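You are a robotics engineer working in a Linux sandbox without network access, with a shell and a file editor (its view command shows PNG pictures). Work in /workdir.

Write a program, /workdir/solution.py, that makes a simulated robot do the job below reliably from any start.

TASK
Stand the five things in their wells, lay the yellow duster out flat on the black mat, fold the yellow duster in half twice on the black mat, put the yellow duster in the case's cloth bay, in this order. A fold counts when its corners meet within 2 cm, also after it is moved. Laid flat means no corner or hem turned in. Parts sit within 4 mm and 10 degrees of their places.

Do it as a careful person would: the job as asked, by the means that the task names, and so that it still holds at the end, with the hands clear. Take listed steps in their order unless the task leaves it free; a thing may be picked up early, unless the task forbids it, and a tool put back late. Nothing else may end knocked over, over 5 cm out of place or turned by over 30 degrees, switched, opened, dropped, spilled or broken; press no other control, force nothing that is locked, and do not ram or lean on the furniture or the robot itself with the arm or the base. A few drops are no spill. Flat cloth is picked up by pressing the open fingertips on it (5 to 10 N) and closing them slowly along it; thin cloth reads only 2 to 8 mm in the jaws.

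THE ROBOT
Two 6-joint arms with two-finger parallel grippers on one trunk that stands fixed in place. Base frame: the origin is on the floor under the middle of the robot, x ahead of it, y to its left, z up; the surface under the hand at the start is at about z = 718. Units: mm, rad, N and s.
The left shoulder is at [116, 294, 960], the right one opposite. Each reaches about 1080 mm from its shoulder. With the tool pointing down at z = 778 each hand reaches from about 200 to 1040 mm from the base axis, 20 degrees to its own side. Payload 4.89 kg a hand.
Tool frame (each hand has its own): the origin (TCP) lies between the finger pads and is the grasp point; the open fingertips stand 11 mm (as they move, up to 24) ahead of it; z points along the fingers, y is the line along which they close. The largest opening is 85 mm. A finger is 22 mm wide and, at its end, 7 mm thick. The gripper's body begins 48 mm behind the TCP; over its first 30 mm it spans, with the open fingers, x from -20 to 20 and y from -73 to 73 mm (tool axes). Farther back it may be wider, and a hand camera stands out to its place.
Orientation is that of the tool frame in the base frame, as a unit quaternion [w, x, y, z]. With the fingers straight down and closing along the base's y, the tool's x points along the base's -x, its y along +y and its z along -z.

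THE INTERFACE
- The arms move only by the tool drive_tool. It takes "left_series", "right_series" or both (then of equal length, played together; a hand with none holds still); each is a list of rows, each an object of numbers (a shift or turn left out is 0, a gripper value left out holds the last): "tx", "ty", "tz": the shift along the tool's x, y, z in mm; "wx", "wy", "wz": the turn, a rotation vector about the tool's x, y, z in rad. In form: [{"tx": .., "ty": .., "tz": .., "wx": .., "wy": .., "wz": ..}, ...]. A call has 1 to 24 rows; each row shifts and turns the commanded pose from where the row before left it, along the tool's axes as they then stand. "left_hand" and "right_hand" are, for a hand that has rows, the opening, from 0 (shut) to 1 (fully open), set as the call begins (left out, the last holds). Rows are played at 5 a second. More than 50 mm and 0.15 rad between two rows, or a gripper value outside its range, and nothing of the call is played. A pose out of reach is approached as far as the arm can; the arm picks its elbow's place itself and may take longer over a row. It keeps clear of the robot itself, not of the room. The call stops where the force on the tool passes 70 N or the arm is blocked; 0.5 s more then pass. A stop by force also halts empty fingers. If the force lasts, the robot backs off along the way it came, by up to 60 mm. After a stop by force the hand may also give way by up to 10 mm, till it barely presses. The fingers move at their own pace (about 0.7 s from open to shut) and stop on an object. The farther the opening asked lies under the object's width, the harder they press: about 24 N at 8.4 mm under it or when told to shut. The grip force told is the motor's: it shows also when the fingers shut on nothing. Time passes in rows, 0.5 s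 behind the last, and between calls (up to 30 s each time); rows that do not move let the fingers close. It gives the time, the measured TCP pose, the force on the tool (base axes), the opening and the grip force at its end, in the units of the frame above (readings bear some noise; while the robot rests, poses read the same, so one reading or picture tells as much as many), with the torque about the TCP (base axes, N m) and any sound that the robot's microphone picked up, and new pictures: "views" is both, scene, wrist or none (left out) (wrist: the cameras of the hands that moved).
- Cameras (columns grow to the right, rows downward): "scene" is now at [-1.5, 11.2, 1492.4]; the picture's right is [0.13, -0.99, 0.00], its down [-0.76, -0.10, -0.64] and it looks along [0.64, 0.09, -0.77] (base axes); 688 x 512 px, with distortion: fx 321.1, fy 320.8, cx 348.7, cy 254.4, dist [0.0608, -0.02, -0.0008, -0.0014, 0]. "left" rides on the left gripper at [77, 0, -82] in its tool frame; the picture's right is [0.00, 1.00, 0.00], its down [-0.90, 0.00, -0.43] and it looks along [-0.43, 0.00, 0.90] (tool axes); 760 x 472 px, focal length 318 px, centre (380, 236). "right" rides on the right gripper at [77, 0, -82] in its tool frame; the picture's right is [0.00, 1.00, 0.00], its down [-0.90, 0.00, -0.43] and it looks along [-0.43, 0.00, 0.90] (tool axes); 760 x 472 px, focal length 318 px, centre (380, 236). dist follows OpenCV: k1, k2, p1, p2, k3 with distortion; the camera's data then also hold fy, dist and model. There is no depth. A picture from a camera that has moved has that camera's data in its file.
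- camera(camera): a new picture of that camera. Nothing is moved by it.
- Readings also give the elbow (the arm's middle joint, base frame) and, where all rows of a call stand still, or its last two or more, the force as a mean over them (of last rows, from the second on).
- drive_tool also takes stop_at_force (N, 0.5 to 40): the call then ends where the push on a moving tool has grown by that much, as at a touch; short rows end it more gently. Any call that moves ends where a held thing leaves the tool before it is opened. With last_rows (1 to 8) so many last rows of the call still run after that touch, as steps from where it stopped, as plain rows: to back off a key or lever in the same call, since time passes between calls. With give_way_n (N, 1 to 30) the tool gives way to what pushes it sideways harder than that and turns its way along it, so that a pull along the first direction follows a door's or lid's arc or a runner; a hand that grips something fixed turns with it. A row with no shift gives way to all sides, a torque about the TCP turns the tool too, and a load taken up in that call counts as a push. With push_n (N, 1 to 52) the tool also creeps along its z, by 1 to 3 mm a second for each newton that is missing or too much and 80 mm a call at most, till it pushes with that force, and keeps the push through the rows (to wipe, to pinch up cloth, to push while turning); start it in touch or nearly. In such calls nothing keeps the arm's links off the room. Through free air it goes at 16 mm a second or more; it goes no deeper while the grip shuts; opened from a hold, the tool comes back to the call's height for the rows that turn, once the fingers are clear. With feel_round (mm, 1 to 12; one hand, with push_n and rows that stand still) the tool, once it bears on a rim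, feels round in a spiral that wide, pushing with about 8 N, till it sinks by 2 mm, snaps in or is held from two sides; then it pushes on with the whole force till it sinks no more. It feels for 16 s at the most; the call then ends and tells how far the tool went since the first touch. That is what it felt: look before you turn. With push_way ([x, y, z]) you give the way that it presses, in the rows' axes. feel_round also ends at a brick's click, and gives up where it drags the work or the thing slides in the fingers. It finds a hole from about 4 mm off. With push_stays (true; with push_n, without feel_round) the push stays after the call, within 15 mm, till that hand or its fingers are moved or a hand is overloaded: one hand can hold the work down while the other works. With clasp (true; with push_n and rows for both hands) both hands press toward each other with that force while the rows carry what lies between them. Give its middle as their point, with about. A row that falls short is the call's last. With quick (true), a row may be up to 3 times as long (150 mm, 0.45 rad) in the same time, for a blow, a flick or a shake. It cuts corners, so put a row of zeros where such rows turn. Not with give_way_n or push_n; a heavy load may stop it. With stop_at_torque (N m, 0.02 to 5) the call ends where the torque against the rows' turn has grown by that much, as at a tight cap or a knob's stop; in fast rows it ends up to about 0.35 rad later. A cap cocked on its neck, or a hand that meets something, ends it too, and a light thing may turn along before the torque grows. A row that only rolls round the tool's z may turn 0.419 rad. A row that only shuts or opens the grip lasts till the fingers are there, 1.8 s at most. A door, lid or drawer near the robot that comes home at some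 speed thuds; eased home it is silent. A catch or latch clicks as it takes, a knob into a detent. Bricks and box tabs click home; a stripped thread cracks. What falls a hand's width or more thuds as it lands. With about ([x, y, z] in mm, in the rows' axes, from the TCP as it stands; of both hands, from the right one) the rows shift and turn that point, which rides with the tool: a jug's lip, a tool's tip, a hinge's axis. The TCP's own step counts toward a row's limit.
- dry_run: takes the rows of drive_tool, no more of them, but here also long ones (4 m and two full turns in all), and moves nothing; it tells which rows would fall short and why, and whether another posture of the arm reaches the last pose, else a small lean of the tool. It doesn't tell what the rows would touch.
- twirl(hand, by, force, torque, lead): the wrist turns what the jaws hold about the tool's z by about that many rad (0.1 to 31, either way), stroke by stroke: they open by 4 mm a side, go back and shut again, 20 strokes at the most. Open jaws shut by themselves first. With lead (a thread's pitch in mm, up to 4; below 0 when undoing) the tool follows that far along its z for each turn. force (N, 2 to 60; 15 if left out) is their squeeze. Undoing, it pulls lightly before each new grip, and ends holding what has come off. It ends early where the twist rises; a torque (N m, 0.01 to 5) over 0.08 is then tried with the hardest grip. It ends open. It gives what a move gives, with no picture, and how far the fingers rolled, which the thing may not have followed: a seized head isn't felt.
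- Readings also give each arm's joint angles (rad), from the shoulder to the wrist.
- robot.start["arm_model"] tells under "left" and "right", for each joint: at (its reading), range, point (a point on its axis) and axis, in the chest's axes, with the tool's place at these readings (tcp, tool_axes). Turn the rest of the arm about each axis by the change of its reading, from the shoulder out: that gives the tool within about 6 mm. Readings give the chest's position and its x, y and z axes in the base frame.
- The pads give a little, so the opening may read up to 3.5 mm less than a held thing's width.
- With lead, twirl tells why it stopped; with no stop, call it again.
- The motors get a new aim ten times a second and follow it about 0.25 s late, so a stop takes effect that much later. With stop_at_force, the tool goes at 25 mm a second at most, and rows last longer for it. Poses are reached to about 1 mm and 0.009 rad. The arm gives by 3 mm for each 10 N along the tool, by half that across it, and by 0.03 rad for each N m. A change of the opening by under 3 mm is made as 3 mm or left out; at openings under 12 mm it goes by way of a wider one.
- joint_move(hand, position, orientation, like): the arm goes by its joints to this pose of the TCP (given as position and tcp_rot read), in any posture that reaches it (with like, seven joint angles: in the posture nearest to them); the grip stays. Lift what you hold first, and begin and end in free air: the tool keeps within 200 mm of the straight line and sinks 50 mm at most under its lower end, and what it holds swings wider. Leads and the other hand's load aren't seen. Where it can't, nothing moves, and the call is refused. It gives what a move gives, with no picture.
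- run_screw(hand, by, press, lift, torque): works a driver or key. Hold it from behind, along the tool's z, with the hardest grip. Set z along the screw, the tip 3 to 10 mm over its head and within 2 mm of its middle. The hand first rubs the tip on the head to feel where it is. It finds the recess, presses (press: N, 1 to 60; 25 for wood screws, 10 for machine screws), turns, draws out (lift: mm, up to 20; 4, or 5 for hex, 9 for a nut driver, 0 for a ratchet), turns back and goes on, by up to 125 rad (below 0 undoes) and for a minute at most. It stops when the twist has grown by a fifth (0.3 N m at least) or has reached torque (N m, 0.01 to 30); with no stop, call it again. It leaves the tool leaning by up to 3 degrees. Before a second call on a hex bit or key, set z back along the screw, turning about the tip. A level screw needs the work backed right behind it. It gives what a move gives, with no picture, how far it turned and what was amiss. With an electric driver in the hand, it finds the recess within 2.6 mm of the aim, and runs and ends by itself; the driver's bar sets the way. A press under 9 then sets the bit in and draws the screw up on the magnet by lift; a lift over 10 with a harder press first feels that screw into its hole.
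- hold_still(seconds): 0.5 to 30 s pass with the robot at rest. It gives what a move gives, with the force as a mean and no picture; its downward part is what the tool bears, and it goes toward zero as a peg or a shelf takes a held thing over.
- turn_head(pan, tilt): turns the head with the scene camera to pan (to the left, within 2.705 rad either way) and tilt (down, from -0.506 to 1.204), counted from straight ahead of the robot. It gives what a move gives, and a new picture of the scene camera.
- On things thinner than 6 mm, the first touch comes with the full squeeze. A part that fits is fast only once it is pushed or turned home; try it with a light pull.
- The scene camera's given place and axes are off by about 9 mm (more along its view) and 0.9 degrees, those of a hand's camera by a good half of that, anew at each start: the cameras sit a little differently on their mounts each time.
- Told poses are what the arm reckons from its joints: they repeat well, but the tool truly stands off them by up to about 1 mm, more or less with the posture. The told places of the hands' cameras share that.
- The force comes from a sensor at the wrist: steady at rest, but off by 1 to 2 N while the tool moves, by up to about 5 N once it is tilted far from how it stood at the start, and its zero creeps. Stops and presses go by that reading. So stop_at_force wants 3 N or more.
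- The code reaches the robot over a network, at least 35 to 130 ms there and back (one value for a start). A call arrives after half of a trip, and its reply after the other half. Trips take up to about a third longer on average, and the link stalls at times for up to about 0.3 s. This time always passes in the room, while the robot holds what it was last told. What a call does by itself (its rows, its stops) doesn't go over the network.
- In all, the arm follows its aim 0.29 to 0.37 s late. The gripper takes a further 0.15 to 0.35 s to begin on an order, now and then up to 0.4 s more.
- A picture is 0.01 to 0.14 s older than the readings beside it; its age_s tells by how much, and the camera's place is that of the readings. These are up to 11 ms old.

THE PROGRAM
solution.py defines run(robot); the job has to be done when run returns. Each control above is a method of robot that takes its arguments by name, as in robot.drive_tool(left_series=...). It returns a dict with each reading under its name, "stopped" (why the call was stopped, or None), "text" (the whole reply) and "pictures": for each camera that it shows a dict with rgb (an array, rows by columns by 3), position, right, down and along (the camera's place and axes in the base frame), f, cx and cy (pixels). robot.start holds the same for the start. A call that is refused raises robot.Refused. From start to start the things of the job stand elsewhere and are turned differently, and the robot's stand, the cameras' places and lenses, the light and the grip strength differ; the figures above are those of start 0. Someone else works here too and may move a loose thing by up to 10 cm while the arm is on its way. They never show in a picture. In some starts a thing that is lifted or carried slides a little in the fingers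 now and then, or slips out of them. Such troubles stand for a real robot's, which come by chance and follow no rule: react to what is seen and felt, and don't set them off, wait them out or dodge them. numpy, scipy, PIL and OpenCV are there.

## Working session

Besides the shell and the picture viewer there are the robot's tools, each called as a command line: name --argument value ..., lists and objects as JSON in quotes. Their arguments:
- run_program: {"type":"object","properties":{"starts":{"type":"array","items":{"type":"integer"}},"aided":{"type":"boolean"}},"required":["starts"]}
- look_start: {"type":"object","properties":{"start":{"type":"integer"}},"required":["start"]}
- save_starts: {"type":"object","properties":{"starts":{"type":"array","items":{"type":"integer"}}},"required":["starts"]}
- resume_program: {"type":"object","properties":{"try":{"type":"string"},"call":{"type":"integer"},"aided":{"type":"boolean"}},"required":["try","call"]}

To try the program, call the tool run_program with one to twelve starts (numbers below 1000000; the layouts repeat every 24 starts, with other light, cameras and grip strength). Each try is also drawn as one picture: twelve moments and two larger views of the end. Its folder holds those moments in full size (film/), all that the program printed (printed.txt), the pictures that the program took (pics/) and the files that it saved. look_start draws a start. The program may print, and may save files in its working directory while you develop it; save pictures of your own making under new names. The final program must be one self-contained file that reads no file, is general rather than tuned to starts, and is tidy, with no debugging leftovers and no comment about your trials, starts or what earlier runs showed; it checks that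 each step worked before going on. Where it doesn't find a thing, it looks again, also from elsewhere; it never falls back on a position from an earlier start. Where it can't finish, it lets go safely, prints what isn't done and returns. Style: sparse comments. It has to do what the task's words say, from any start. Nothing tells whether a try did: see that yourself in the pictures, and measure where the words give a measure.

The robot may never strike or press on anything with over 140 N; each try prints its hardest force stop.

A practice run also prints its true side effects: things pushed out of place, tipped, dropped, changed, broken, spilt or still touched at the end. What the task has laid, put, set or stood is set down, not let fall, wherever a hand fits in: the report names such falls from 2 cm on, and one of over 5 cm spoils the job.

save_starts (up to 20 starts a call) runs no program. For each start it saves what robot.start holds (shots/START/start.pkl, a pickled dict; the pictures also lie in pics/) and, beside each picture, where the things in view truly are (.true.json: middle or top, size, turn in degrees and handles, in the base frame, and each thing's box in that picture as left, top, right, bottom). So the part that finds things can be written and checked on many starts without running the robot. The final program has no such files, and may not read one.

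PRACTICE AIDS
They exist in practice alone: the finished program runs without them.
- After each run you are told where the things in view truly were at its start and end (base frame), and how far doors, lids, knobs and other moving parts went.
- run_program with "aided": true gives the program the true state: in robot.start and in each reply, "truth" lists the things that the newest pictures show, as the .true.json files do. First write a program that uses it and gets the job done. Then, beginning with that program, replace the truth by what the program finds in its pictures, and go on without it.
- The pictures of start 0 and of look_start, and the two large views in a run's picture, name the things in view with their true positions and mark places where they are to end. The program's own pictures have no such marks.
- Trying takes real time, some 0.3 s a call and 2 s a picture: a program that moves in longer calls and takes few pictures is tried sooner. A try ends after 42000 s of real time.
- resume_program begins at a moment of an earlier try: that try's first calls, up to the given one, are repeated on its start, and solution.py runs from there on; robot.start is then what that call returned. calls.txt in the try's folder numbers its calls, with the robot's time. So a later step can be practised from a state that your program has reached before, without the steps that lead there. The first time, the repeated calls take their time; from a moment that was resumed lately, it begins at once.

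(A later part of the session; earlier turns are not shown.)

```bash
cd /workdir && cat src/a_base.py src/f_job.py src/x_trace.py src/x_all.py dev/b.sh
```

```text
"""Packs the guitar care case: five things into their wells, then the duster, flattened and folded twice."""
import collections
import contextlib
import functools
import itertools

import cv2
import numpy as np
from scipy import ndimage, optimize
from scipy.spatial.transform import Rotation

HANDS = ("left", "right")
UP = np.array([0.0, 0.0, 1.0])
LENS = np.array([77.0, 0.0, -82.0])


class Trouble(Exception):
    """A step that could not be carried out."""


# ---------------------------------------------------------------- geometry

def unit(v):
    v = np.asarray(v, float)
    return v / max(np.linalg.norm(v), 1e-9)


def length(v):
    return np.linalg.norm(v, axis=-1)


def turn(rotvec):
    return Rotation.from_rotvec(rotvec).as_matrix()


def rotvec(matrix):
    return Rotation.from_matrix(matrix).as_rotvec()


def heading(angle):
    return np.array([np.cos(angle), np.sin(angle), 0.0])


def bearing(v):
    return np.arctan2(v[1], v[0])


def wrap(angle, period=2 * np.pi):
    return (angle + period / 2) % period - period / 2


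def at_height(p, z):
    return np.array([p[0], p[1], z], float)


def tool_axes(along, closing):
    z = unit(along)
    y = unit(closing - z * (closing @ z))
    return np.column_stack([np.cross(y, z), y, z])


def compose(a, b):
    """Poses are pairs of a place and axes; this is b, given in the frame of a."""
    return a[0] + a[1] @ b[0], a[1] @ b[1]


def inverse(a):
    return -a[1].T @ a[0], a[1].T


def facing(yaw, lean=0.0):
    """Fingers down and leaning toward yaw, with the camera behind them."""
    return turn(UP * yaw) @ turn([0, np.pi - lean, 0])


# ---------------------------------------------------------------- arms

class Chain:
    """Kinematic model of one arm."""
    JOINTS = [0, 1, 3, 4, 5, 6]

    def __init__(self, model, chest):
        self.zero = np.array(model["at"])[self.JOINTS]
        self.range = np.array(model["range"])[self.JOINTS]
        self.points = np.array(model["point"])[self.JOINTS] + chest
        self.axes = np.array([unit(a) for a in np.array(model["axis"])[self.JOINTS]])
        self.skews = [np.cross(np.eye(3), a) for a in self.axes]
        self.tcp = np.array(model["tcp"]) + chest
        self.tool = Rotation.from_matrix(np.array(model["tool_axes"]).T).as_matrix()
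        self.base = self.points[0]
        lateral, out = self.axes[1], np.cross(self.axes[1], UP)
        wrist = self.points[4] + self.axes[4] * ((self.points[5] - self.points[4]) @ self.axes[4])
        self.upper, self.fore = [length(np.cross(v, lateral)) for v in np.diff(self.points[1:4], axis=0)]
        self.link, self.hand = length(wrist - self.points[4]), length(self.tcp - wrist)
        self.side = (wrist - self.base) @ lateral
        self.signs = np.sign([self.axes[0][2], 1, 1, 1, self.axes[4] @ out, self.axes[5][2]])
        self.zero_posture = self.posture(self.tcp, self.tool)

    def forward(self, q):
        rot, shift, points, axes = np.eye(3), np.zeros(3), [], []
        for point, axis, skew, angle in zip(self.points, self.axes, self.skews, q - self.zero):
            points.append(rot @ point + shift)
            axes.append(rot @ axis)
            rot = rot @ (np.eye(3) + np.sin(angle) * skew + (1 - np.cos(angle)) * skew @ skew)
            shift = points[-1] - rot @ point
        return rot @ self.tcp + shift, rot @ self.tool, np.array(points), np.array(axes)

    def solve(self, p, rot, margin=0.1):
        """Elbow-up joint angles for a pose, or None."""
        angles = self.posture(p, rot)
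        if angles is None:
            return None
        q = self.zero + (angles - self.zero_posture) * self.signs
        q[5] = wrap(q[5])
        return q if np.all((q > self.range[:, 0] + margin) & (q < self.range[:, 1] - margin)) else None

    def posture(self, p, rot):
        wrist = p - rot[:, 2] * self.hand - self.base
        span = length(wrist[:2])
        if span < abs(self.side) + 60:
            return None
        yaw = bearing(wrist) - np.arcsin(self.side / span)
        local = np.array([heading(yaw), heading(yaw + np.pi / 2), UP])
        wrist, (x, _, z) = local @ wrist, (local @ rot).T
        if abs(z[1]) > 0.95:
            return None
        link = unit([-z[2], 0, z[0]])
        out, _, high = wrist - link * self.link
        cosine = (out ** 2 + high ** 2 - self.upper ** 2 - self.fore ** 2) / (2 * self.upper * self.fore)
        if abs(cosine) > 1:
            return None
        elbow = np.arccos(cosine)
        rise = np.arctan2(high, out) + np.arctan2(self.fore * np.sin(elbow), self.upper + self.fore * cosine)
        roll = np.arctan2(-link @ (local @ rot[:, 1]), -link @ x)
        return np.array([yaw, -rise, elbow, np.arctan2(link[2], link[0]) - rise + elbow, np.arcsin(z[1]), roll])


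class Body:
    """The robot, with its latest readings and straight-line moves."""

    def __init__(self, robot):
        self.robot = robot
        self.reading = robot.start
        chest = np.array(robot.start["chest position"])
        self.chain = {h: Chain(robot.start["arm_model"][h], chest) for h in HANDS}

    def pose(self, hand):
        w, x, y, z = self.reading[hand + "_tcp_rot"]
        return np.array(self.reading[hand + "_position"]), Rotation.from_quat([x, y, z, w]).as_matrix()

    def joints(self, hand):
        return np.array(self.reading[hand + "_joint angles"])[Chain.JOINTS]

    def width(self, hand):
        return self.reading[hand + "_width"]

    def force(self, hand):
        return np.array(self.reading[hand + "_force"])

    def drive(self, **arguments):
        self.reading = self.robot.drive_tool(**arguments)
        return self.reading["stopped"]

    def follow(self, paths, step=45.0, swing=0.14, grip=None, **options):
        """Takes each hand through its poses, all in time with each other. Returns why it stopped early, if so."""
        rows, aims = {h: [] for h in paths}, {h: [] for h in paths}
        last = {h: self.pose(h) for h in paths}
        for goals in zip(*paths.values()):
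            legs = {h: (p - last[h][0], rotvec(last[h][1].T @ rot)) for h, (p, rot) in zip(paths, goals)}
            count = int(max(max(length(s) / step, length(w) / swing) for s, w in legs.values())) + 1
            for h, (shift, spin) in legs.items():
                for i in range(count):
                    local = (last[h][1] @ turn(spin * i / count)).T @ shift
                    values = np.concatenate([local, spin]) / count
                    rows[h].append(dict(zip(("tx", "ty", "tz", "wx", "wy", "wz"), values.tolist())))
                    aims[h].append(last[h][0] + shift * (i + 1) / count)
            last = dict(zip(paths, goals))
        openings = {h + "_hand": float(np.clip(mm / 85, 0, 1)) for h, mm in (grip or {}).items()}
        for first in range(0, len(next(iter(rows.values()))), 24):
            stopped = self.drive(**{h + "_series": r[first:first + 24] for h, r in rows.items()}, **openings, **options)
            if stopped:
                return stopped
            if any(length(self.pose(h)[0] - aims[h][first:first + 24][-1]) > 15 for h in paths):
                return "an arm fell short"
            openings = {}
        return None

    def move(self, hand, p, rot=None, grip=None, **options):
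        rot = self.pose(hand)[1] if rot is None else rot
        return self.follow({hand: [(p, rot)]}, grip=None if grip is None else {hand: grip}, **options)

    def jaws(self, openings, rows=1, **options):
        series = {h + "_series": [{"tx": 0.0}] * rows for h in openings}
        return self.drive(**series, **{h + "_hand": float(np.clip(mm / 85, 0, 1)) for h, mm in openings.items()},
                          **options)


# ---------------------------------------------------------------- moving and looking

OVERVIEWS = [((-70, -160, 30), 400, np.pi / 2), ((-20, -180, 30), 340, np.pi / 2 + 0.65, 0.15),
             ((-160, -170, 30), 340, np.pi / 2 - 0.7, 0.15)]


class Worker(Body):
    """The robot at the bench: finds it, looks about and moves clear of what stands there."""

    def __init__(self, robot):
        super().__init__(robot)
        self.mount = {hand: np.zeros(6) for hand in HANDS}
        self.bench = self.case = self.white = self.hand = self.idle = None
        self.things = {}

    def look(self, camera):
        picture = self.robot.camera(camera=camera)["pictures"][camera]
        if camera == "scene":
            return View(picture)
        return View(picture, self.mount[camera], self.pose(camera), self.width(camera))

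    def obstacles(self, without=()):
        solids = [block(self.bench, box) for box in [TABLE, BOARD] + KEEP_OUT]
        solids += [block(self.case or self.bench, box) for box in [CASE] + WALLS]
        return Obstacles(solids + [thing.solid() for name, thing in self.things.items() if name not in without])

    def clearance(self, points, grow=0.0):
        """How high points are over the table, the board or the case."""
        on_bench, on_case = self.bench.to_local(points), self.case.to_local(points)
        level = np.where(inside(on_bench, TABLE), 0.0, -200.0)
        level[inside(on_bench, BOARD, grow)] = BOARD_TOP
        for box in [CASE] + WALLS:
            level[inside(on_case, box, grow)] = box[5]
        return on_bench[..., 2] - level

    def balls(self, hand, p, rot, q, local):
        return np.vstack([placed(local, p, rot), arm_balls(self.chain[hand], q)])

    def ways(self, hand, start, goal, highest):
        """Ways between two poses on which no joint passes its end, the low and straight ones first."""
        chain = self.chain[hand]
        for rise, straight in itertools.product((None, 0, 40, 90, 160, 240), (True, False)):
            level = max(start[0][2], goal[0][2]) + (rise or 0)
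            ends = [start, goal] if rise is None else [(at_height(p, level), rot) for p, rot in (start, goal)]
            first, last = (chain.solve(*end, margin=-0.05) for end in ends)
            if first is None or last is None or (rise or 0) > highest:
                continue
            count = int(max(np.abs(last - first).max() / 0.12, length(ends[1][0] - ends[0][0]) / 40)) + 2
            between = [chain.forward(q)[:2] for q in np.linspace(first, last, count)]
            if straight:
                between = [(p, rot) for p, (_, rot) in zip(np.linspace(ends[0][0], ends[1][0], count), between)]
            yield [ends[0]] + between[1:-1] + [ends[1], goal]

    def travel(self, hand, p, rot, grip=None, load=None, highest=240, **options):
        """Goes to a pose through free air. load gives balls for what the hand carries."""
        chain, other = self.chain[hand], HANDS[hand == "left"]
        local = np.vstack([hand_balls(self.width(hand)), hand_balls(self.width(hand) if grip is None else grip)]
                          + ([] if load is None else [load]))
        obstacles = self.obstacles()
        idle = self.balls(other, *self.pose(other), self.joints(other), hand_balls(self.width(other)))

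        def gap(pose):
            q = chain.solve(*pose, margin=-0.05)
            if q is None:
                return -np.inf
            balls = self.balls(hand, *pose, q, local)
            return min(obstacles.gap(balls), gap_between(balls, idle) - 15)

        if gap(self.pose(hand)) == -np.inf:
            self.move(hand, self.pose(hand)[0] + unit(chain.base + UP * 100 - self.pose(hand)[0]) * 40)
        wanted = min(20, gap(self.pose(hand)) - 2, gap((p, rot)) - 2)
        for way in self.ways(hand, self.pose(hand), (p, rot), highest):
            if wanted > -np.inf and all(gap(pose) > wanted for pose in way):
                way = [b for a, b in zip([self.pose(hand)] + way, way)
                       if length(a[0] - b[0]) > 0.05 or not np.allclose(a[1], b[1], atol=1e-3)] or way[-1:]
                return self.follow({hand: way}, grip=None if grip is None else {hand: grip}, **options)
        raise Trouble(f"there is no free way for the {hand} hand")

    def vantage(self, hand, target, distance, yaw, lean=0.0):
        """A pose within reach, as near as may be to the one asked, from which the hand's camera sees the target."""
        chain, obstacles = self.chain[hand], self.obstacles()
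        outward = unit(at_height(target - chain.base, 0))
        for farther, tip in itertools.product((0, 50, 110), np.arange(0, 0.9, 0.08)):
            rot = turn(np.cross(outward, UP) * tip) @ facing(yaw, lean)
            p = target - rot @ (LENS + unit([-0.36, 0, 0.93]) * (distance + farther))
            q = chain.solve(p, rot, margin=0.25)
            if q is not None and obstacles.gap(self.balls(hand, p, rot, q, hand_balls(85))) > 25:
                return p, rot
        return None

    def look_from(self, hand, target, distance, yaw, lean=0.0):
        """Pictures of a place on the bench: one, or none where the hand can't get there."""
        pose = self.vantage(hand, self.bench.to_room(target), distance, self.bench.yaw + yaw, lean)
        with contextlib.suppress(Trouble):
            if pose and not self.travel(hand, *pose, grip=85):
                self.jaws({hand: 85})
                return [self.look(hand)]
        return []

    def rest(self, hand):
        return np.array([480, np.sign(self.chain[hand].base[1]) * 560, 1080]), facing(0.0)

    def park(self, hand):
        self.travel(hand, *self.rest(hand))

    def find_bench(self):
        view = View(self.robot.start["pictures"]["scene"])
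        guess = Frame([750, 0, 721], 0.0)
        for pan in (0.0, -0.5, 0.5, None):
            score, self.bench = match_sketch(view, guess, (130, -20), (465, 245), 0, 600,
                                             np.radians(np.arange(0, 360, 4)), 12)
            if score > 0.52:
                self.bench = match_sketch(view, self.bench, (130, -20), (465, 245), 0, 20,
                                          np.radians(np.arange(-4, 4.1)), 4)[1]
                return
            if pan is not None:
                self.reading = self.robot.turn_head(pan=pan, tilt=0.87)
                view = self.look("scene")
        raise Trouble("the case and the mat are not to be seen")

    def survey(self):
        """Finds the bench exactly, and with it how the working hand's camera sits. Returns the pictures taken."""
        self.find_bench()
        wells = self.bench.to_room([-180, 0, 0])
        self.hand, self.idle = sorted(HANDS, key=lambda h: length(wells - self.chain[h].base))
        self.park(self.idle)
        sightings = []
        for place in [OVERVIEWS[0], (MAT, 430, np.pi / 2), OVERVIEWS[1], ((-185, -5, 43), 200, 2.4), OVERVIEWS[2]]:
            middle, half = (MAT, (235, 235)) if place[0] is MAT else ((-110, 0, FOAM_TOP), (175, 140))
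            for view in self.look_from(self.hand, *place):
                score, seeming = match_sketch(view, self.bench, middle[:2], half, middle[2], 40 if sightings else 80,
                                              np.radians(np.arange(-4, 4.1)), 2.5)
                if score > 0.4:
                    self.bench = self.bench if sightings else seeming
                    sightings.append((view, seeming, middle))
        if len(sightings) < 3:
            raise Trouble("the case is not to be seen from close by")
        self.mount[self.hand], self.bench = calibrate(sightings, self.bench)
        self.case = self.bench
        views = [view for view, _, _ in sightings]
        table = self.bench.grid(np.arange(-250, 100, 10), np.arange(190, 260, 10))
        self.white = np.median(np.vstack([v.sample(v.smooth, table)[v.sample(v.clear, table) > 0.5] for v in views]), 0)
        return views


import pickle,time,traceback
NAMES={'cleaner':'gloss cleaner bottle','oil':'string oil bottle','tuner':'pocket tuner','tin':'fret paste tin','slide':'brass slide'}
def r1(v): return np.round(np.asarray(v,float),1).tolist()
def r0(v): return np.round(np.asarray(v,float)).astype(int).tolist()
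class Rec:
    def __init__(s,r): s.r=r;s.log=[];s.T={};s.n=0;s.f=open('trace.txt','w');s.t0=time.time()
    def __getattr__(s,k): return getattr(s.r,k)
    def say(s,*a): print(s.n,'t%.0f/%.0f'%(s.w.reading['time_s'],time.time()-s.t0),*a,file=s.f,flush=True)
    def camera(s,**k):
        r=s.r.camera(**k);s.n+=1;s.log.append({**s.w.reading,**r,'n':s.n})
        for t in r.get('truth',[]): s.T[t['name']]=t
        return r
    def drive_tool(s,**k):
        r=s.r.drive_tool(**k);s.n+=1
        if r['stopped'] or 'feel_round' in k: s.say('   STOP',('feel ' if 'feel_round' in k else '')+(r['stopped'] or 'none')[11:70],r1(np.subtract(r['left_position'],s.w.reading['left_position'])),r['left_force'],r['right_force'])
        elif 'short' in r['text']: s.say('   SHORT',[l for l in r['text'].split('\n') if 'short' in l][0][:250])
        return r
    def save(s):
        w=s.w;pickle.dump(dict(log=s.log,mount=w.mount,bench=(w.bench.origin,w.bench.yaw),white=w.white,hand=w.hand,start={k:v for k,v in s.r.start.items()}),open('log2.pkl','wb'))
def trace(w,name,after):
    f=getattr(w,name)
    def g(*a,**k):
        try: r=f(*a,**k)
        except Trouble as e: w.robot.say('TROUBLE in',name,e);raise
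        after(r,*a);return r
    setattr(w,name,g)
def trace_pack(w):
    R=w.robot
    def err(t): return r1((t.middle-R.T[NAMES[t.name]]['centre'])@w.bench.axes) if NAMES[t.name] in R.T else ''
    trace(w,'well_in',lambda r,*a:R.say('well',r1(w.bench.to_local(r.middle)[:2]-WELLS[r.name][:2]),r1(np.degrees(w.case.yaw-w.bench.yaw))))
    trace(w,'find',lambda r,v,n,*a:R.say('found',n,round(r[0],2),*(r0(w.bench.to_local(r[1].middle)),'tilt',r0(np.degrees(np.arccos(r[1].axes[2,2]))),'err',err(r[1]),r[1].sunk) if r[1] else ()))
    trace(w,'pick',lambda r,n,pose,o,wd:R.say('picked',n,'lean',r0(np.degrees(np.arccos(-pose[1][2,2]))),'open',o,w.width(w.hand),'held',r1(r.middle),r1(np.degrees(r.axes[:2,2]))))
    trace(w,'in_hand',lambda r,*a:R.say('in_hand',r1(r[0].middle),r1(np.degrees(r[0].axes[:2,2])),'err',err(r[0].moved(*r[1].tool)),R.T.get(NAMES[r[0].name],{}).get('tilt')))
    trace(w,'lower',lambda r,pose,*a:R.say('lowered',r,r1((w.pose(w.hand)[0]-pose[0])@w.bench.axes),w.force(w.hand)))
def mis(C):
    D=length(C[:,None]-C);return r1([min(max(D[0,1],D[2,3]),max(D[0,3],D[1,2])),D.max()])
def trace_cloth(w):
    R=w.robot;R.k=0;w.chosen=None
    def seen(S,*a):
        d=R.T.get('yellow duster');R.k+=1
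        for r in R.log: r.setdefault('k',R.k)
        R.say('cloth',R.k,S.folds(),'area %.3f stray %.1f'%(S.share,S.square()[1]),r0(length(S.square()[0]-np.roll(S.square()[0],1,0))),d and (r0(w.bench.to_local(d['own_corners'])-MAT),d['lies_open'],r0(d['top_z']-w.bench.origin[2]),mis(np.array(d['own_corners']))))
    for r in R.log: r['k']=0
    trace(w,'see_cloth',seen)
    def feat(p):
        if not w.chosen: return ''
        S,f,l=w.chosen;h=min((f,l),key=lambda h:length(S.ring[h.index]-w.bench.to_local(p)))
        return r1(S.features(h.index)[1:]),int(h.after_corner or h.before_corner)
    def pinched(r,P,*a): R.say('pinch',[(h[0],r0(w.bench.to_local(w.pose(h)[0])-MAT),w.width(h),feat(P[h][0])) for h in P]);w.chosen=None
    trace(w,'pinch',pinched)
    for n in('fold','stow','shake_out','send'): trace(w,n,lambda *a:0)
    trace(w,'carry',lambda r,P,*a:R.say('carry',r,[(h[0],r0(w.bench.to_local(w.pose(h)[0])-MAT)) for h in P]))
def boot(robot,run):
    D=pickle.load(open('/workdir/runs/%s/log2.pkl'%run,'rb'))
    robot.start.setdefault('arm_model',D['start']['arm_model'])
    R=Rec(robot);w=R.w=Folder(R);w.mount=D['mount'];w.bench=w.case=Frame(*D['bench']);w.white=D['white'];w.hand=D['hand'];w.idle=HANDS[w.hand=='left']
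    return R,w
def tc(w): return w.bench.to_local(w.robot.T['yellow duster']['own_corners'])*[1,1,0]
def run(robot):
    R=robot=Rec(robot);w=robot.w=Folder(robot);trace_pack(w)
    try:
        try: w.pack(w.survey())
        except Trouble as e: print('PACK',e)
        trace_cloth(w);w.fold_and_stow();print('DONE')
    except Exception: print(traceback.format_exc()[-400:])
    robot.say('end');robot.save()
#!/bin/bash
cd /workdir; cat src/[a-w]_*.py > solution.py; [ $# -gt 0 ] && cat src/x_trace.py >> solution.py; for x in "$@"; do cat src/x_$x.py >> solution.py; done; python -m py_compile solution.py
```

```bash
cd /workdir && cat src/c_space.py src/g_pack.py
```

```text
# ---------------------------------------------------------------- the bench

# Sizes in the bench frame: origin on the table under the cloth bay's middle, x toward the mat, y toward the back.
MAT, MAT_HALF = np.array([365.6, -31.6, 0.0]), 210.0
BOARD_TOP, BAY_FLOOR, WELL_FLOOR, FOAM_TOP = 12.0, 17.0, 24.0, 42.5
RIM, RIM_HALF = (-68.5, 0.2, 44.5, (374.4, 223.3)), 0.9
TABLE = (-604, 588, -278, 620, -60, 0)
BOARD = (-280, 140, -239, 121, 0, BOARD_TOP)
CASE = (-258, 121, -115, 115, 0, BAY_FLOOR)
BAY = (-113, 113, -109, 109)
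WALLS = [(-258, -113, -115, 115, 0, 44), (113, 121, -115, 115, 0, 44),
         (-113, 113, -115, -109, 0, 44), (-113, 113, 109, 115, 0, 44)]
KEEP_OUT = [(270, 480, 335, 620, 0, 1500), (-1200, -215, -1200, -298, -60, 48), (-1200, -330, -1200, -300, 0, 110)]
WELLS = {"tin": (-215.4, -12.3, 52.8), "tuner": (-184.3, -78.1, 43.1, 25.1), "slide": (-144.6, -12.1, 24.9),
         "oil": (-147.8, 64.9, 29.7), "cleaner": (-217.8, 64.7, 38.8)}


def inside(points, box, grow=0.0):
    x, y = points[..., 0], points[..., 1]
    return (x > box[0] - grow) & (x < box[1] + grow) & (y > box[2] - grow) & (y < box[3] + grow)


def on_mat(points, grow=0.0):
    return np.abs(points - MAT)[..., :2].max(axis=-1) < MAT_HALF + grow


def tip_reach(opening):
    """How far the fingertips stand ahead of the TCP."""
    return np.sqrt(57.15 ** 2 - (opening / 2 - 5) ** 2) - 33


def hand_balls(opening):
    """The hand as balls (x, y, z, radius) in the tool frame."""
    half, tip = opening / 2, tip_reach(opening)
    finger = [(x, half + 3.7, tip - back, 3.7) for x in (-8, 0, 8) for back in (3, 11, 19, 27)]
    finger += [(x, y, z, r) for x in (-7, 7) for y, z, r in (
        (half + 8, tip - 38, 8), (half + 18, tip - 56, 13), (half * 0.6 + 38, -50 - half / 2, 13), (52, -85, 17),
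        (15, -68, 15))]
    finger = np.array(finger)
    return np.vstack([finger, finger * [1, -1, 1, 1], [(0, 0, z, 43) for z in (-110, -150, -195, -242)],
                      [(80, 0, -93, 31), (50, 0, -110, 22)]])


def placed(balls, p, rot):
    return np.column_stack([p + balls[:, :3] @ rot.T, balls[:, 3]])


def arm_balls(chain, q):
    _, _, points, axes = chain.forward(q)
    links = [(points[2], points[3], 9, 42), (points[3] - axes[3] * 20, points[4], 5, 44),
             (points[4] - axes[4] * 10, points[4] + axes[4] * 110, 4, 44)]
    return np.vstack([np.column_stack([np.linspace(a, b, n), np.full(n, r)]) for a, b, n, r in links])


def gap_between(these, those):
    return (length(these[:, None, :3] - those[:, :3]) - these[:, 3:] - those[:, 3]).min()


class Obstacles:
    """Boxes and cylinders, each given as (middle, axes, half sizes, whether round)."""

    def __init__(self, solids):
        self.middles, self.axes, self.halves, self.round = (np.array(part) for part in zip(*solids))

    def gap(self, balls):
        local = np.abs((balls[None, :, :3] - self.middles[:, None]) @ self.axes)
        local[self.round, :, 0] = length(local[self.round, :, :2])
        local[self.round, :, 1] = -1e3
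        beyond = local - self.halves[:, None]
        return (length(np.maximum(beyond, 0)) + np.minimum(beyond.max(axis=2), 0) - balls[:, 3]).min()


def block(frame, box):
    low, high = np.array(box[::2], float), np.array(box[1::2], float)
    return frame.to_room((low + high) / 2), frame.axes, (high - low) / 2, False


def sketch(points, slant, level):
    """Rough colours of the bench, seen along slant at points that lie at the given level."""
    table, foam = (points + slant / slant[2] * (z - level) for z in (0, FOAM_TOP))
    colours = np.empty(points.shape, np.float32)
    colours[:] = 180, 175, 170
    colours[on_mat(table)] = 85, 75, 72
    colours[inside(table, BOARD)] = 170, 125, 95
    colours[inside(foam, CASE) | inside((foam + 2 * table) / 3, CASE)] = 120, 50, 50
    colours[inside(foam, CASE, -6)] = 135, 120, 122
    colours[inside(foam, BAY)] = 90, 82, 80
    for x, y, *size in WELLS.values():
        offset = np.abs(foam[..., :2] - [x, y]) / np.array(size) * 2
        colours[(length(offset) if len(size) == 1 else offset.max(axis=-1)) < 1] = 50
    return colours


def match_sketch(view, guess, middle, half, level, span, yaws, step):
    """Slides and turns a part of the sketch over a picture. Gives the best likeness and its bench frame."""
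    ticks = np.arange(-int(np.hypot(*half) / step), int(np.hypot(*half) / step) + 1) * step
    field = np.arange(-int(span / step) - len(ticks) // 2, int(span / step) + len(ticks) // 2 + 1) * step
    ground = Frame(guess.to_room([*middle, 0]), 0.0)
    points = ground.grid(field, field, level)
    seen = view.sample(view.clear, points) > 0.5
    picture = np.clip(view.sample(view.smooth, points), 50, 180)
    picture[~seen] = picture[seen].mean(axis=0) if seen.any() else 0
    best = (0.0, guess)
    for yaw in guess.yaw + yaws:
        local = Frame([*middle, 0], -yaw).grid(ticks, ticks)
        used = np.all(np.abs(local[..., :2] - middle) < half, axis=-1) & ~on_mat(local, -70)
        pattern = sketch(local, (view.place - guess.origin) @ turn(UP * yaw), level)
        pattern = (pattern - pattern[used].mean(axis=0)) * used[..., None]
        weights = used.astype(np.float32)
        spread = cv2.matchTemplate((picture ** 2).sum(axis=2), weights, cv2.TM_CCORR) - sum(
            cv2.matchTemplate(c, weights, cv2.TM_CCORR) ** 2 for c in cv2.split(picture)) / used.sum()
        likeness = cv2.matchTemplate(picture, pattern, cv2.TM_CCORR) / np.sqrt(
            np.maximum(spread, 100 * used.sum()) * (pattern ** 2).sum())
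        _, score, _, spot = cv2.minMaxLoc(likeness)
        if score > best[0]:
            centre = ground.to_room([*field[np.array(spot) + len(ticks) // 2], 0])
            best = (score, Frame(centre - turn(UP * yaw) @ [*middle, 0], yaw))
    return best


def box_outline(x, y, z, size, count):
    along = np.linspace(-0.38, 0.38, count)[:, None]
    sides = [np.array(side) for side in ((1, 0, 0), (-1, 0, 0), (0, 1, 0), (0, -1, 0))]
    return (np.vstack([[x, y, z] + (s / 2 + along * np.cross(UP, s)) * [*size, 0] for s in sides]),
            np.repeat(sides, count, axis=0))


def well_rims(names):
    rims = []
    ring = np.array([heading(a) for a in np.linspace(0, 2 * np.pi, 32, endpoint=False)])
    for x, y, *size in (WELLS[name] for name in names):
        rims.append(([x, y, FOAM_TOP] + ring * size[0] / 2, ring) if len(size) == 1
                    else box_outline(x, y, FOAM_TOP, size, 8))
    return [np.vstack(part) for part in zip(*rims)]


def finger_edges(view):
    """Points, outward directions and tangents of the outline of the open finger pads."""
    edges = [((11, y, 7.5), (0, 0, 1), (0, 1, 0)) for y in np.linspace(44.5, 47.8, 6)]
    edges += [((-11, 42.9, z), (0, -1, 0), (0, 0, 1)) for z in np.linspace(-20, 5, 12)]
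    edges += [((11, 49.1, z), (0, 1, 0), (0, 0, 1)) for z in np.linspace(2, 6, 4)]
    points, outward, along = np.vstack([edges, np.multiply(edges, [1, -1, 1])]).transpose(1, 0, 2) @ view.tool[1].T
    return points + view.tool[0], outward, along


def spot_fingers(view, steady):
    """Points on the pads' outline, and the pixels at which they stand out most from the background."""
    points, outward, _ = finger_edges(view)
    ticks = np.arange(-16, 16.1, 1.25)
    shifts = np.array(list(itertools.product(ticks, ticks, ticks * 1.4))) @ view.axes.T
    outer, inner = (view.sample(steady, points + outward * side + shifts[:, None]) for side in (1.2, -1.2))
    return points, view.project(points + shifts[np.minimum(outer - inner, 40).sum(axis=1).argmax()])


def calibrate(sightings, bench, fixed=False):
    """Fits a camera's mount, and the bench frame unless it is fixed, to the edges of wells, mat and fingers.

    sightings pairs each view with where the bench roughly seems to be in it, and the middle of what it shows.
    """
    scale = np.array([1, 1, 1, 1e-3, 1e-3, 1e-3])
    marks, outward = (np.vstack(part) for part in zip(well_rims(WELLS), box_outline(*MAT, [2 * MAT_HALF] * 2, 14)))
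    views = [view for view, _, _ in sightings]
    steady = np.mean([np.minimum(view.grey, 140) for view in views], axis=0)

    def applied(x):
        for view in views:
            view.remount(x[:6] * scale)
        return bench if fixed else Frame(bench.origin + x[6:9], bench.yaw + x[9] * 1e-3)

    def rough_errors(x):
        frame = applied(x)
        errors = [view.project(frame.to_room(points)) - pixels for view, points, pixels in rough]
        return np.append(np.vstack(errors + [views[0].project(pad_points) - pad_pixels]), x * ([0.2] * 6 + [0.01] * 4))

    def edge_errors(x):
        points = applied(x).to_room(marks)
        return np.concatenate([np.sum((view.project(points if own is None else own) - pixels) * normals, axis=1)[found]
                               for view, own, pixels, normals, found in edges] + [x / 20])

    x = np.zeros(10)
    applied(x)
    rough = [(view, points, view.project(seeming.to_room(points))) for view, seeming, middle in sightings
             for points in [box_outline(*middle, (200, 200), 2)[0]]]
    pad_points, pad_pixels = spot_fingers(views[0], steady)
    x = optimize.least_squares(rough_errors, x, loss="soft_l1", f_scale=2).x
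    for reach in (7, 4, 2):
        frame = applied(x)
        sides = outward @ frame.axes.T
        edges = [(view, None, *find_edges(view, frame.to_room(marks), sides, np.cross(UP, sides), reach, view.clear))
                 for view in views]
        edges += [(view, pads[0], *find_edges(view, *pads, reach, steady >= 0, steady, 8))
                  for view in views for pads in [finger_edges(view)]]
        fit = optimize.least_squares(edge_errors, x, loss="soft_l1" if reach > 4 else "cauchy", f_scale=reach / 4)
        x = fit.x
    if np.sum(np.abs(fit.fun) < 1) < 30 * len(views):
        raise Trouble("the pictures of the bench don't agree")
    return x[:6] * scale, applied(x)


def fit_case(case, sights, wells, reaches, with_rim=True):
    """Shifts and turns the case's frame onto the edges of empty wells and of its red rim.

    sights pairs each view with its usable part. Also gives the share of the edges that fit.
    """
    def varied(x):
        return Frame(pivot + [x[0], x[1], 0] + turn(UP * x[2] / 300) @ (case.origin - pivot), case.yaw + x[2] / 300)

    def errors(x):
        return np.concatenate([np.sum((view.project(varied(x).to_room(local)) - pixels) * normals, axis=1)[found]
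                               for view, local, pixels, normals, found in edges] + [x * [0.3, 0.3, stiffness]])

    def marks(view):
        if wells:
            yield *well_rims(wells), view.grey
        if with_rim:
            points, outward = box_outline(*RIM, 30)
            outward = outward * np.sign(np.sum((points - case.to_local(view.place)) * outward, axis=1))[:, None]
            logs = np.log(view.smooth + 12)
            yield points + outward * RIM_HALF, outward, 100 * (logs[..., 1] - logs[..., 0])

    pivot, stiffness = (case.origin, 0.3) if with_rim else (case.to_room(well_rims(wells)[0].mean(axis=0)), 10)
    x = np.zeros(3)
    for reach in reaches:
        frame = varied(x)
        edges = [(view, local, *find_edges(view, frame.to_room(local), sides, np.cross(UP, sides),
                                           max(2, reach * view.scale(pivot)), usable, image))
                 for view, usable in sights for local, outward, image in marks(view)
                 for sides in [outward @ frame.axes.T]]
        fit = optimize.least_squares(errors, x, loss="soft_l1" if reach > 3 else "cauchy", f_scale=max(0.7, reach / 4))
        x = fit.x
    return varied(x), np.sum(np.abs(fit.fun) < 1.5) / (len(fit.fun) + 10)


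def settle_on_mat(view, bench):
    """Corrects the small error of one picture's pose by the mat's border."""
    marks, outward = box_outline(*MAT, [2 * MAT_HALF] * 2, 30)
    marks, outward = bench.to_room(marks), outward @ bench.axes.T

    def errors(x):
        view.remount(mount + x * [1, 1, 1, 3e-3, 3e-3, 3e-3])
        return np.append(np.sum((view.project(marks) - pixels) * normals, axis=1)[found], x * 0.5)

    x, clear, mount = np.zeros(6), view.clear, view.mount
    for reach in (5, 2):
        pixels, normals, found = find_edges(view, marks, outward, np.cross(UP, outward), reach, clear, least=10)
        x = optimize.least_squares(errors, x, loss="soft_l1", f_scale=0.5).x
        errors(x)


# ---------------------------------------------------------------- standing the things in their wells

WELL_VIEWS = [((-170, 0, 60), 270, 2.9), ((-170, 0, 60), 270, 1.7)]
# How far above a thing's foot the fingers end.
GRIP_LEVEL = {"tin": 21.5, "cleaner": 42, "oil": 31, "slide": 33, "tuner": 24}


def grips_from_above(name):
    """Ways to hold a thing to stand it up: the tool's pose in the thing's frame, the width held, and a cost."""
    size = SIZES[name]
    leans = np.radians([0, -12, 12, -24, 24, -36, 36, -47, -57, -66, -78, -90])
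    for lean, inset, side in itertools.product(leans, (17, 11, 6), range(1 if name in PROFILES else 2)):
        rot, width = facing(side * np.pi / 2, lean), size[1 - side]
        height = GRIP_LEVEL[name] + inset * np.cos(lean) + 9 * abs(np.sin(lean)) - size[2] / 2
        if lean or inset == 17:
            yield (UP * height - rot[:, 2] * (tip_reach(width) - inset), rot), width, lean ** 2 + (17 - inset) / 15


def grips_from_beside(name):
    size = SIZES[name]
    leans, sides = np.radians([0, -15, 15, -30, 30]), range(0, 4, 4 if name in PROFILES else 1)
    for lean, way, height, side in itertools.product(leans, (-1, 1), (-5, -15, 8), sides):
        rot, width = facing(side * np.pi / 2, way * np.pi / 2 + lean), size[1 - side % 2]
        yield (UP * height - rot[:, 2] * (tip_reach(width) - 8), rot), width, lean ** 2 + abs(height + 5) / 15


class Packer(Worker):

    def seat(self, name):
        middle = self.case.to_room([*WELLS[name][:2], WELL_FLOOR + SIZES[name][2] / 2])
        return Thing(name, middle, self.case.axes, FOAM_TOP - WELL_FLOOR)

    def seated(self, name):
        return name in self.things and self.things[name].sunk > 0

    def evidence(self, views, name, thing=None):
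        others = [other for other in self.things.values() if other.name != name]
        return [Evidence(view, name, self.white, self.bench,
                         [other for other in others
                          if not thing or length(other.middle - view.place) < length(thing.middle - view.place)])
                for view in views]

    def find_case(self, views):
        sights = [(view, view.clear) for view in views]
        case, share = fit_case(self.case, sights, [], (9, 4, 2))
        if share < 0.7:
            _, case = match_sketch(views[0], self.case, RIM[:2], (195, 120), FOAM_TOP, 130,
                                   np.radians(np.arange(-36, 37, 3)), 4)
            case, share = fit_case(case, sights, [], (9, 4, 2))
        if share < 0.4:
            raise Trouble("the case is not to be seen")
        self.case = case

    def find_things(self, views=None):
        """Finds all five, with a closer look at those that are unclear or don't stand upright."""
        places = WELL_VIEWS if all(map(self.seated, SIZES)) else OVERVIEWS + WELL_VIEWS[:1]
        views = views or [view for place in places for view in self.look_from(self.hand, *place)]
        self.find_case(views)
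        scores, self.things = {}, {name: self.seat(name) for name in SIZES if self.seated(name)}
        for name in SIZES:
            scores[name], self.things[name] = self.find(views, name)
            if scores[name] < 0.38:
                del self.things[name]
        for name in SIZES:
            thing = self.things.get(name)
            if not (thing and (thing.sunk or scores[name] > 0.57 and thing.axes[2, 2] > 0.85)):
                self.search(name)

    def search(self, name):
        """Looks closely where a thing seems to be, and then all over the bench."""
        hunch, best = self.things.pop(name, None), 0.42
        spots = [(-280, -190, 30), (120, -190, 30), (-80, -40, 30), (-330, 30, 0), (-150, 170, 0), (100, 150, 0), MAT]
        for count, spot in enumerate([self.bench.to_local(hunch.middle)] + spots if hunch else spots):
            views = [view for yaw in (-0.9, 0.9) for view in self.look_from(self.hand, spot, 260, np.pi / 2 + yaw, 0.15)]
            score, thing = self.find(views, name, hunch) if views else (0, None)
            if score > best:
                best, self.things[name] = score, thing
            if best > (0.48 if hunch and count == 0 else 0.55):
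                return

    def find(self, views, name, hunch=None):
        """Looks for a thing in its well first, then anywhere. Gives how well it fits, and the thing."""
        seat = self.seat(name)
        evidence = self.evidence(views, name, seat)
        score = fitness(evidence, snap(evidence, seat, (3, 2, 1), (0.3, 0.3, 0.1, 0.003, 0.003, 0.003)))[0]
        if score > 0.47:
            return score, seat
        free = find_thing(self.evidence(views, name), name, self.bench, self.clearance, hunch)
        return free if free[0] > score else (score, seat)

    def access(self, thing, grip, openings, obstacles, picking):
        """The best turn about a thing's own axis to reach it with a grip: (cost, tool pose, opening), or None."""
        chain, options = self.chain[self.hand], []
        axes = thing.axes
        if thing.round:
            axes = tool_axes(axes[:, 2], np.cross(UP, axes[:, 2]) if abs(axes[2, 2]) < 0.99 else self.bench.axes[:, 1])
        for angle in np.linspace(0, 2 * np.pi, 36 if thing.round else 2, endpoint=False):
            p, rot = compose((thing.middle, axes @ turn(UP * angle)), grip)
            back = unit(UP - rot[:, 2]) * 65 if picking else UP * 40
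            joints = [chain.solve(p + back * k, rot, margin=0.03) for k in (0, 0.5, 1)]
            if any(q is None for q in joints) or np.abs(joints[0] - joints[2]).max() > 1:
                continue
            q = joints[0]
            strain = (2 * ramp(-q[2], -0.6, 0) ** 2 + 0.05 * abs(q[5]) + 0.5 * ramp(abs(q[5]), 2.85, 3.05)
                      + ramp(abs(np.cos(q[4])), 0.5, 1) + (1 + rot[2, 2]))
            for narrower, opening in enumerate(openings):
                local = hand_balls(opening)
                balls = np.vstack([self.balls(self.hand, p + back * k, rot, q, local)
                                   for k, q in zip((0, 0.5, 1), joints)] + [placed(hand_balls(openings[-1] - 8), p, rot)])
                balls[:, 3] += np.minimum(balls[:, 3] - 3.7, 20) * 0.3
                gap = obstacles.gap(balls)
                if gap > 0.5:
                    options.append((strain + 3 / (gap + 1.5) + 0.15 * narrower, (p, rot), opening))
                if gap > 12:
                    break
        return min(options, key=lambda option: option[0], default=None)

    def plan(self, name, goal):
        """The best way to bring a thing to a goal: (cost, pick pose, opening, place pose, width), or None."""
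        obstacles, plans = self.obstacles(without=[name]), []
        thing = self.things[name]
        for start in [thing] + (thing.twins() if name == "slide" and thing.axes[2, 2] < 0.5 else []):
            for grip, width, cost in grips_from_above(name) if goal.axes[2, 2] > 0.5 else grips_from_beside(name):
                if plans and cost > min(plan[0] for plan in plans):
                    continue
                place = self.access(goal, grip, [width + 10], obstacles, False)
                pick = place and self.access(start, grip, [width + 26, width + 16, width + 8], obstacles, True)
                if pick:
                    plans.append((cost + place[0] + pick[0], pick[1], pick[2], place[1], width))
        return min(plans, key=lambda plan: plan[0], default=None)

    def as_expected(self, view, near):
        """Whether the things about a place, as far as a picture shows them well, are still where they were."""
        for name, thing in self.things.items():
            evidence = self.evidence([view], name, thing)
            if not thing.sunk and length(thing.middle - near) < 200 and evidence[0].scores(thing)[1] > 0.7:
                if fitness(evidence, snap(evidence, thing, (3, 2, 1), (1, 1, 1, 0.03, 0.03, 0.03))) < 0.25:
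                    return False
        return True

    def pick(self, name, pose, opening, width):
        """Takes a thing up. Returns it as it lies in the tool's frame."""
        hand, thing = self.hand, self.things[name]
        p, rot = pose
        back = unit(UP - rot[:, 2])
        self.travel(hand, p + back * 65, rot, grip=opening)
        view = self.look(hand)
        if not self.as_expected(view, thing.middle):
            raise Trouble("something has been moved")
        seen = snap(self.evidence([view], name, thing), thing, (3, 2, 1), (0.5, 0.5, 0.05, 0.002, 0.002, 0.02))
        p, rot = compose((seen.middle, seen.axes), compose(inverse((thing.middle, thing.axes)), pose))
        if self.move(hand, p, rot, stop_at_force=8):
            self.move(hand, p + back * 65, rot)
            raise Trouble(f"the fingers met something at the {name}")
        self.jaws({hand: width + 3}, rows=2)
        self.jaws({hand: width - 12}, rows=3)
        if abs(self.width(hand) - width + 1) > 4:
            self.jaws({hand: opening}, rows=3)
            self.move(hand, p + back * 65, rot)
            raise Trouble(f"the {name} was missed")
        del self.things[name]
        held = seen.moved(*inverse(self.pose(hand)))
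        self.move(hand, p + UP * 19, rot, step=10)
        overhang = -190 - self.bench.to_local(seen.middle)[1]
        if overhang > 15 and self.width(hand) > width - 5:
            with contextlib.suppress(Trouble):
                self.travel(hand, p + UP * 27 + self.bench.axes[:, 1] * overhang, rot, load=held.balls(), highest=0)
        return held

    def in_hand(self, held, width):
        """Looks how a thing now lies in the fingers."""
        if self.width(self.hand) < width - 5:
            raise Trouble(f"the {held.name} slipped from the fingers")
        view = self.look(self.hand)
        evidence = [Evidence(view, held.name, self.white, self.bench)]
        p, rot = view.tool
        ticks = np.arange(-12, 12.1, 1.5)
        shifts = np.array([(x, 0, z) for x in ticks for z in ticks])
        squared = tool_axes(held.axes[:, 2] * [1, 0, 1], np.array([0, 1.0, 0]))
        if not held.round:
            squared = max((squared @ turn(UP * k * np.pi / 2) for k in range(4)), key=lambda a: np.sum(a * held.axes))
        held = Thing(held.name, held.middle * [1, 0, 1], squared)
        tries = []
        for angle in np.radians([0, -4, 4, -8, 8, -13, 13, -19, 19, -26, 26]):
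            thing = held.moved(p, rot @ turn([0, angle, 0]))
            scores = fitness(evidence, thing, shifts @ rot.T)
            tries.append((scores.max(), thing.moved(rot @ shifts[scores.argmax()], np.eye(3))))
        guesses = [held.moved(p, rot)] + [thing for _, thing in sorted(tries, key=lambda pair: -pair[0])[:3]]
        fits = [snap(evidence, guess, (3, 2, 1, 0.7), (0.5, 0.1, 0.5, 0.002, 0.01, 0.002), rot) for guess in guesses]
        scores = [fitness(evidence, thing)[0] + 0.05 * (thing is fits[0]) for thing in fits]
        return fits[int(np.argmax(scores))].moved(*inverse(view.tool)), view

    def put(self, held, width, pose, goal):
        """Carries a thing to its goal and sets it down there, or else on a free spot."""
        hand, name = self.hand, held.name
        for attempt in range(8):
            if attempt == 5:
                goal, pose = self.refuge(held, width)
            try:
                self.travel(hand, pose[0] + UP * (goal.sunk + 24), pose[1], load=held.balls(), step=35)
            except Trouble:
                continue
            self.jaws({hand: width - 12})
            held, view = self.in_hand(held, width)
            goal = self.well_in(view, held) if goal.sunk else goal
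            before, pose = pose, self.aligned(held, pose[1], goal)
            if length(pose[0] - before[0]) < 6 and self.lower(pose, goal.sunk):
                break
        else:
            self.move(hand, at_height(self.pose(hand)[0], self.bench.origin[2] + 30), stop_at_force=6)
            goal = held.moved(*self.pose(hand))
        self.jaws({hand: width + 9}, rows=4)
        self.things[name] = goal
        p, rot = self.pose(hand)
        self.move(hand, p + unit(UP * 1.5 - rot[:, 2]) * 60, step=25)

    def well_in(self, view, held):
        """The seat for a held thing, as the picture from above its well shows it."""
        usable = view.clear.copy()
        for thing in [*self.things.values(), held.moved(*view.tool)]:
            usable &= ~ndimage.binary_dilation(view.shadow(thing.skin(around=24)), iterations=2)
        empty = [name for name in WELLS if not self.seated(name)]
        case, share = fit_case(self.case, [(view, usable)], empty, (7, 3.5, 2))
        if share > 0.4:
            self.case = fit_case(case, [(view, usable)], [held.name], (2.5, 1.5), with_rim=False)[0]
        else:
            self.find_case([view])
        return self.seat(held.name)

    def lower(self, pose, depth):
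        """Lowers what is held to a pose, feeling for the hole if it meets the rim. Returns whether it got there."""
        hand, (p, rot) = self.hand, pose
        self.move(hand, p + UP * (depth + 5), rot, step=10)
        self.move(hand, p - UP * 3, rot, step=2.5, stop_at_force=7)
        if depth and self.pose(hand)[0][2] > p[2] + 4:
            self.drive(**{hand + "_series": [{"tx": 0.0}]}, push_n=8, feel_round=4, push_way=(-rot[2]).tolist())
        if self.pose(hand)[0][2] < p[2] + (4 if depth else 8):
            return True
        self.move(hand, self.pose(hand)[0] + UP * 25, step=10)
        return False

    @staticmethod
    def aligned(held, rot, goal):
        """The tool pose, with axes near rot, that brings a held thing to the goal."""
        axes = rot @ held.axes
        if held.round:
            axes = tool_axes(goal.axes[:, 2], axes[:, 1])
        else:
            axes = goal.axes @ turn(UP * np.pi * (axes[:, 0] @ goal.axes[:, 0] < 0))
        return compose((goal.middle, axes), inverse((held.middle, held.axes)))

    def free_spots(self, thing, lying):
        """Poses on the board, clear of the rest, that stand a thing up or lay it with its top toward the arm."""
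        others = np.array([other.middle for other in self.things.values() if other.name != thing.name] + [0 * UP])
        places = self.bench.to_room([(x, -185, BOARD_TOP) for x in range(-130, 81, 35)])
        places = places[~inside(self.case.to_local(places), CASE, 45)]
        for place in sorted(places, key=lambda p: -length(others - p).min())[:4]:
            axes = self.bench.axes
            if lying and abs(thing.axes[2, 2]) < 0.7:
                axes = turn(UP * (bearing(self.chain[self.hand].base - place) - bearing(thing.axes[:, 2]))) @ thing.axes
                axes = tool_axes(at_height(axes[:, 2], 0), axes[:, 1])
            if length(others - place).min() > 70:
                yield Thing(thing.name, place - UP * Thing(thing.name, 0 * UP, axes).skin(around=36)[:, 2].min(), axes)

    def refuge(self, held, width):
        """A free spot for a held thing, and the tool's pose there."""
        grip, now = inverse((held.middle, held.axes)), held.moved(*self.pose(self.hand))
        for goal in itertools.chain(self.free_spots(now, False), self.free_spots(now, True)):
            place = self.access(goal, grip, [width + 10], self.obstacles(), False)
            if place:
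                return goal, place[1]
        raise Trouble(f"there is no place to set the {held.name} down")

    def goals(self):
        """What may be done next: a thing into its well, or else onto a free spot, to be taken anew from there."""
        waiting = [name for name in GRIP_LEVEL if name in self.things and not self.seated(name)]
        yield from map(self.seat, waiting)
        for lying, name in itertools.product((False, True), waiting):
            yield from self.free_spots(self.things[name], lying)

    def pack_next(self):
        for goal in self.goals():
            plan = self.plan(goal.name, goal)
            if plan:
                _, pick, opening, place, width = plan
                self.put(self.pick(goal.name, pick, opening, width), width, place, goal)
                return self.seated(goal.name)
        raise Trouble("what is left can't be reached")

    def pack(self, views):
        for _ in range(10):
            self.find_things(views)
            views = None
            if all(map(self.seated, SIZES)):
                return
            try:
                while self.pack_next() and not all(map(self.seated, SIZES)):
                    pass
            except Trouble as trouble:
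                print(f"Looking again: {trouble}.")
        raise Trouble("not in its well: " + ", ".join(name for name in SIZES if not self.seated(name)))
```

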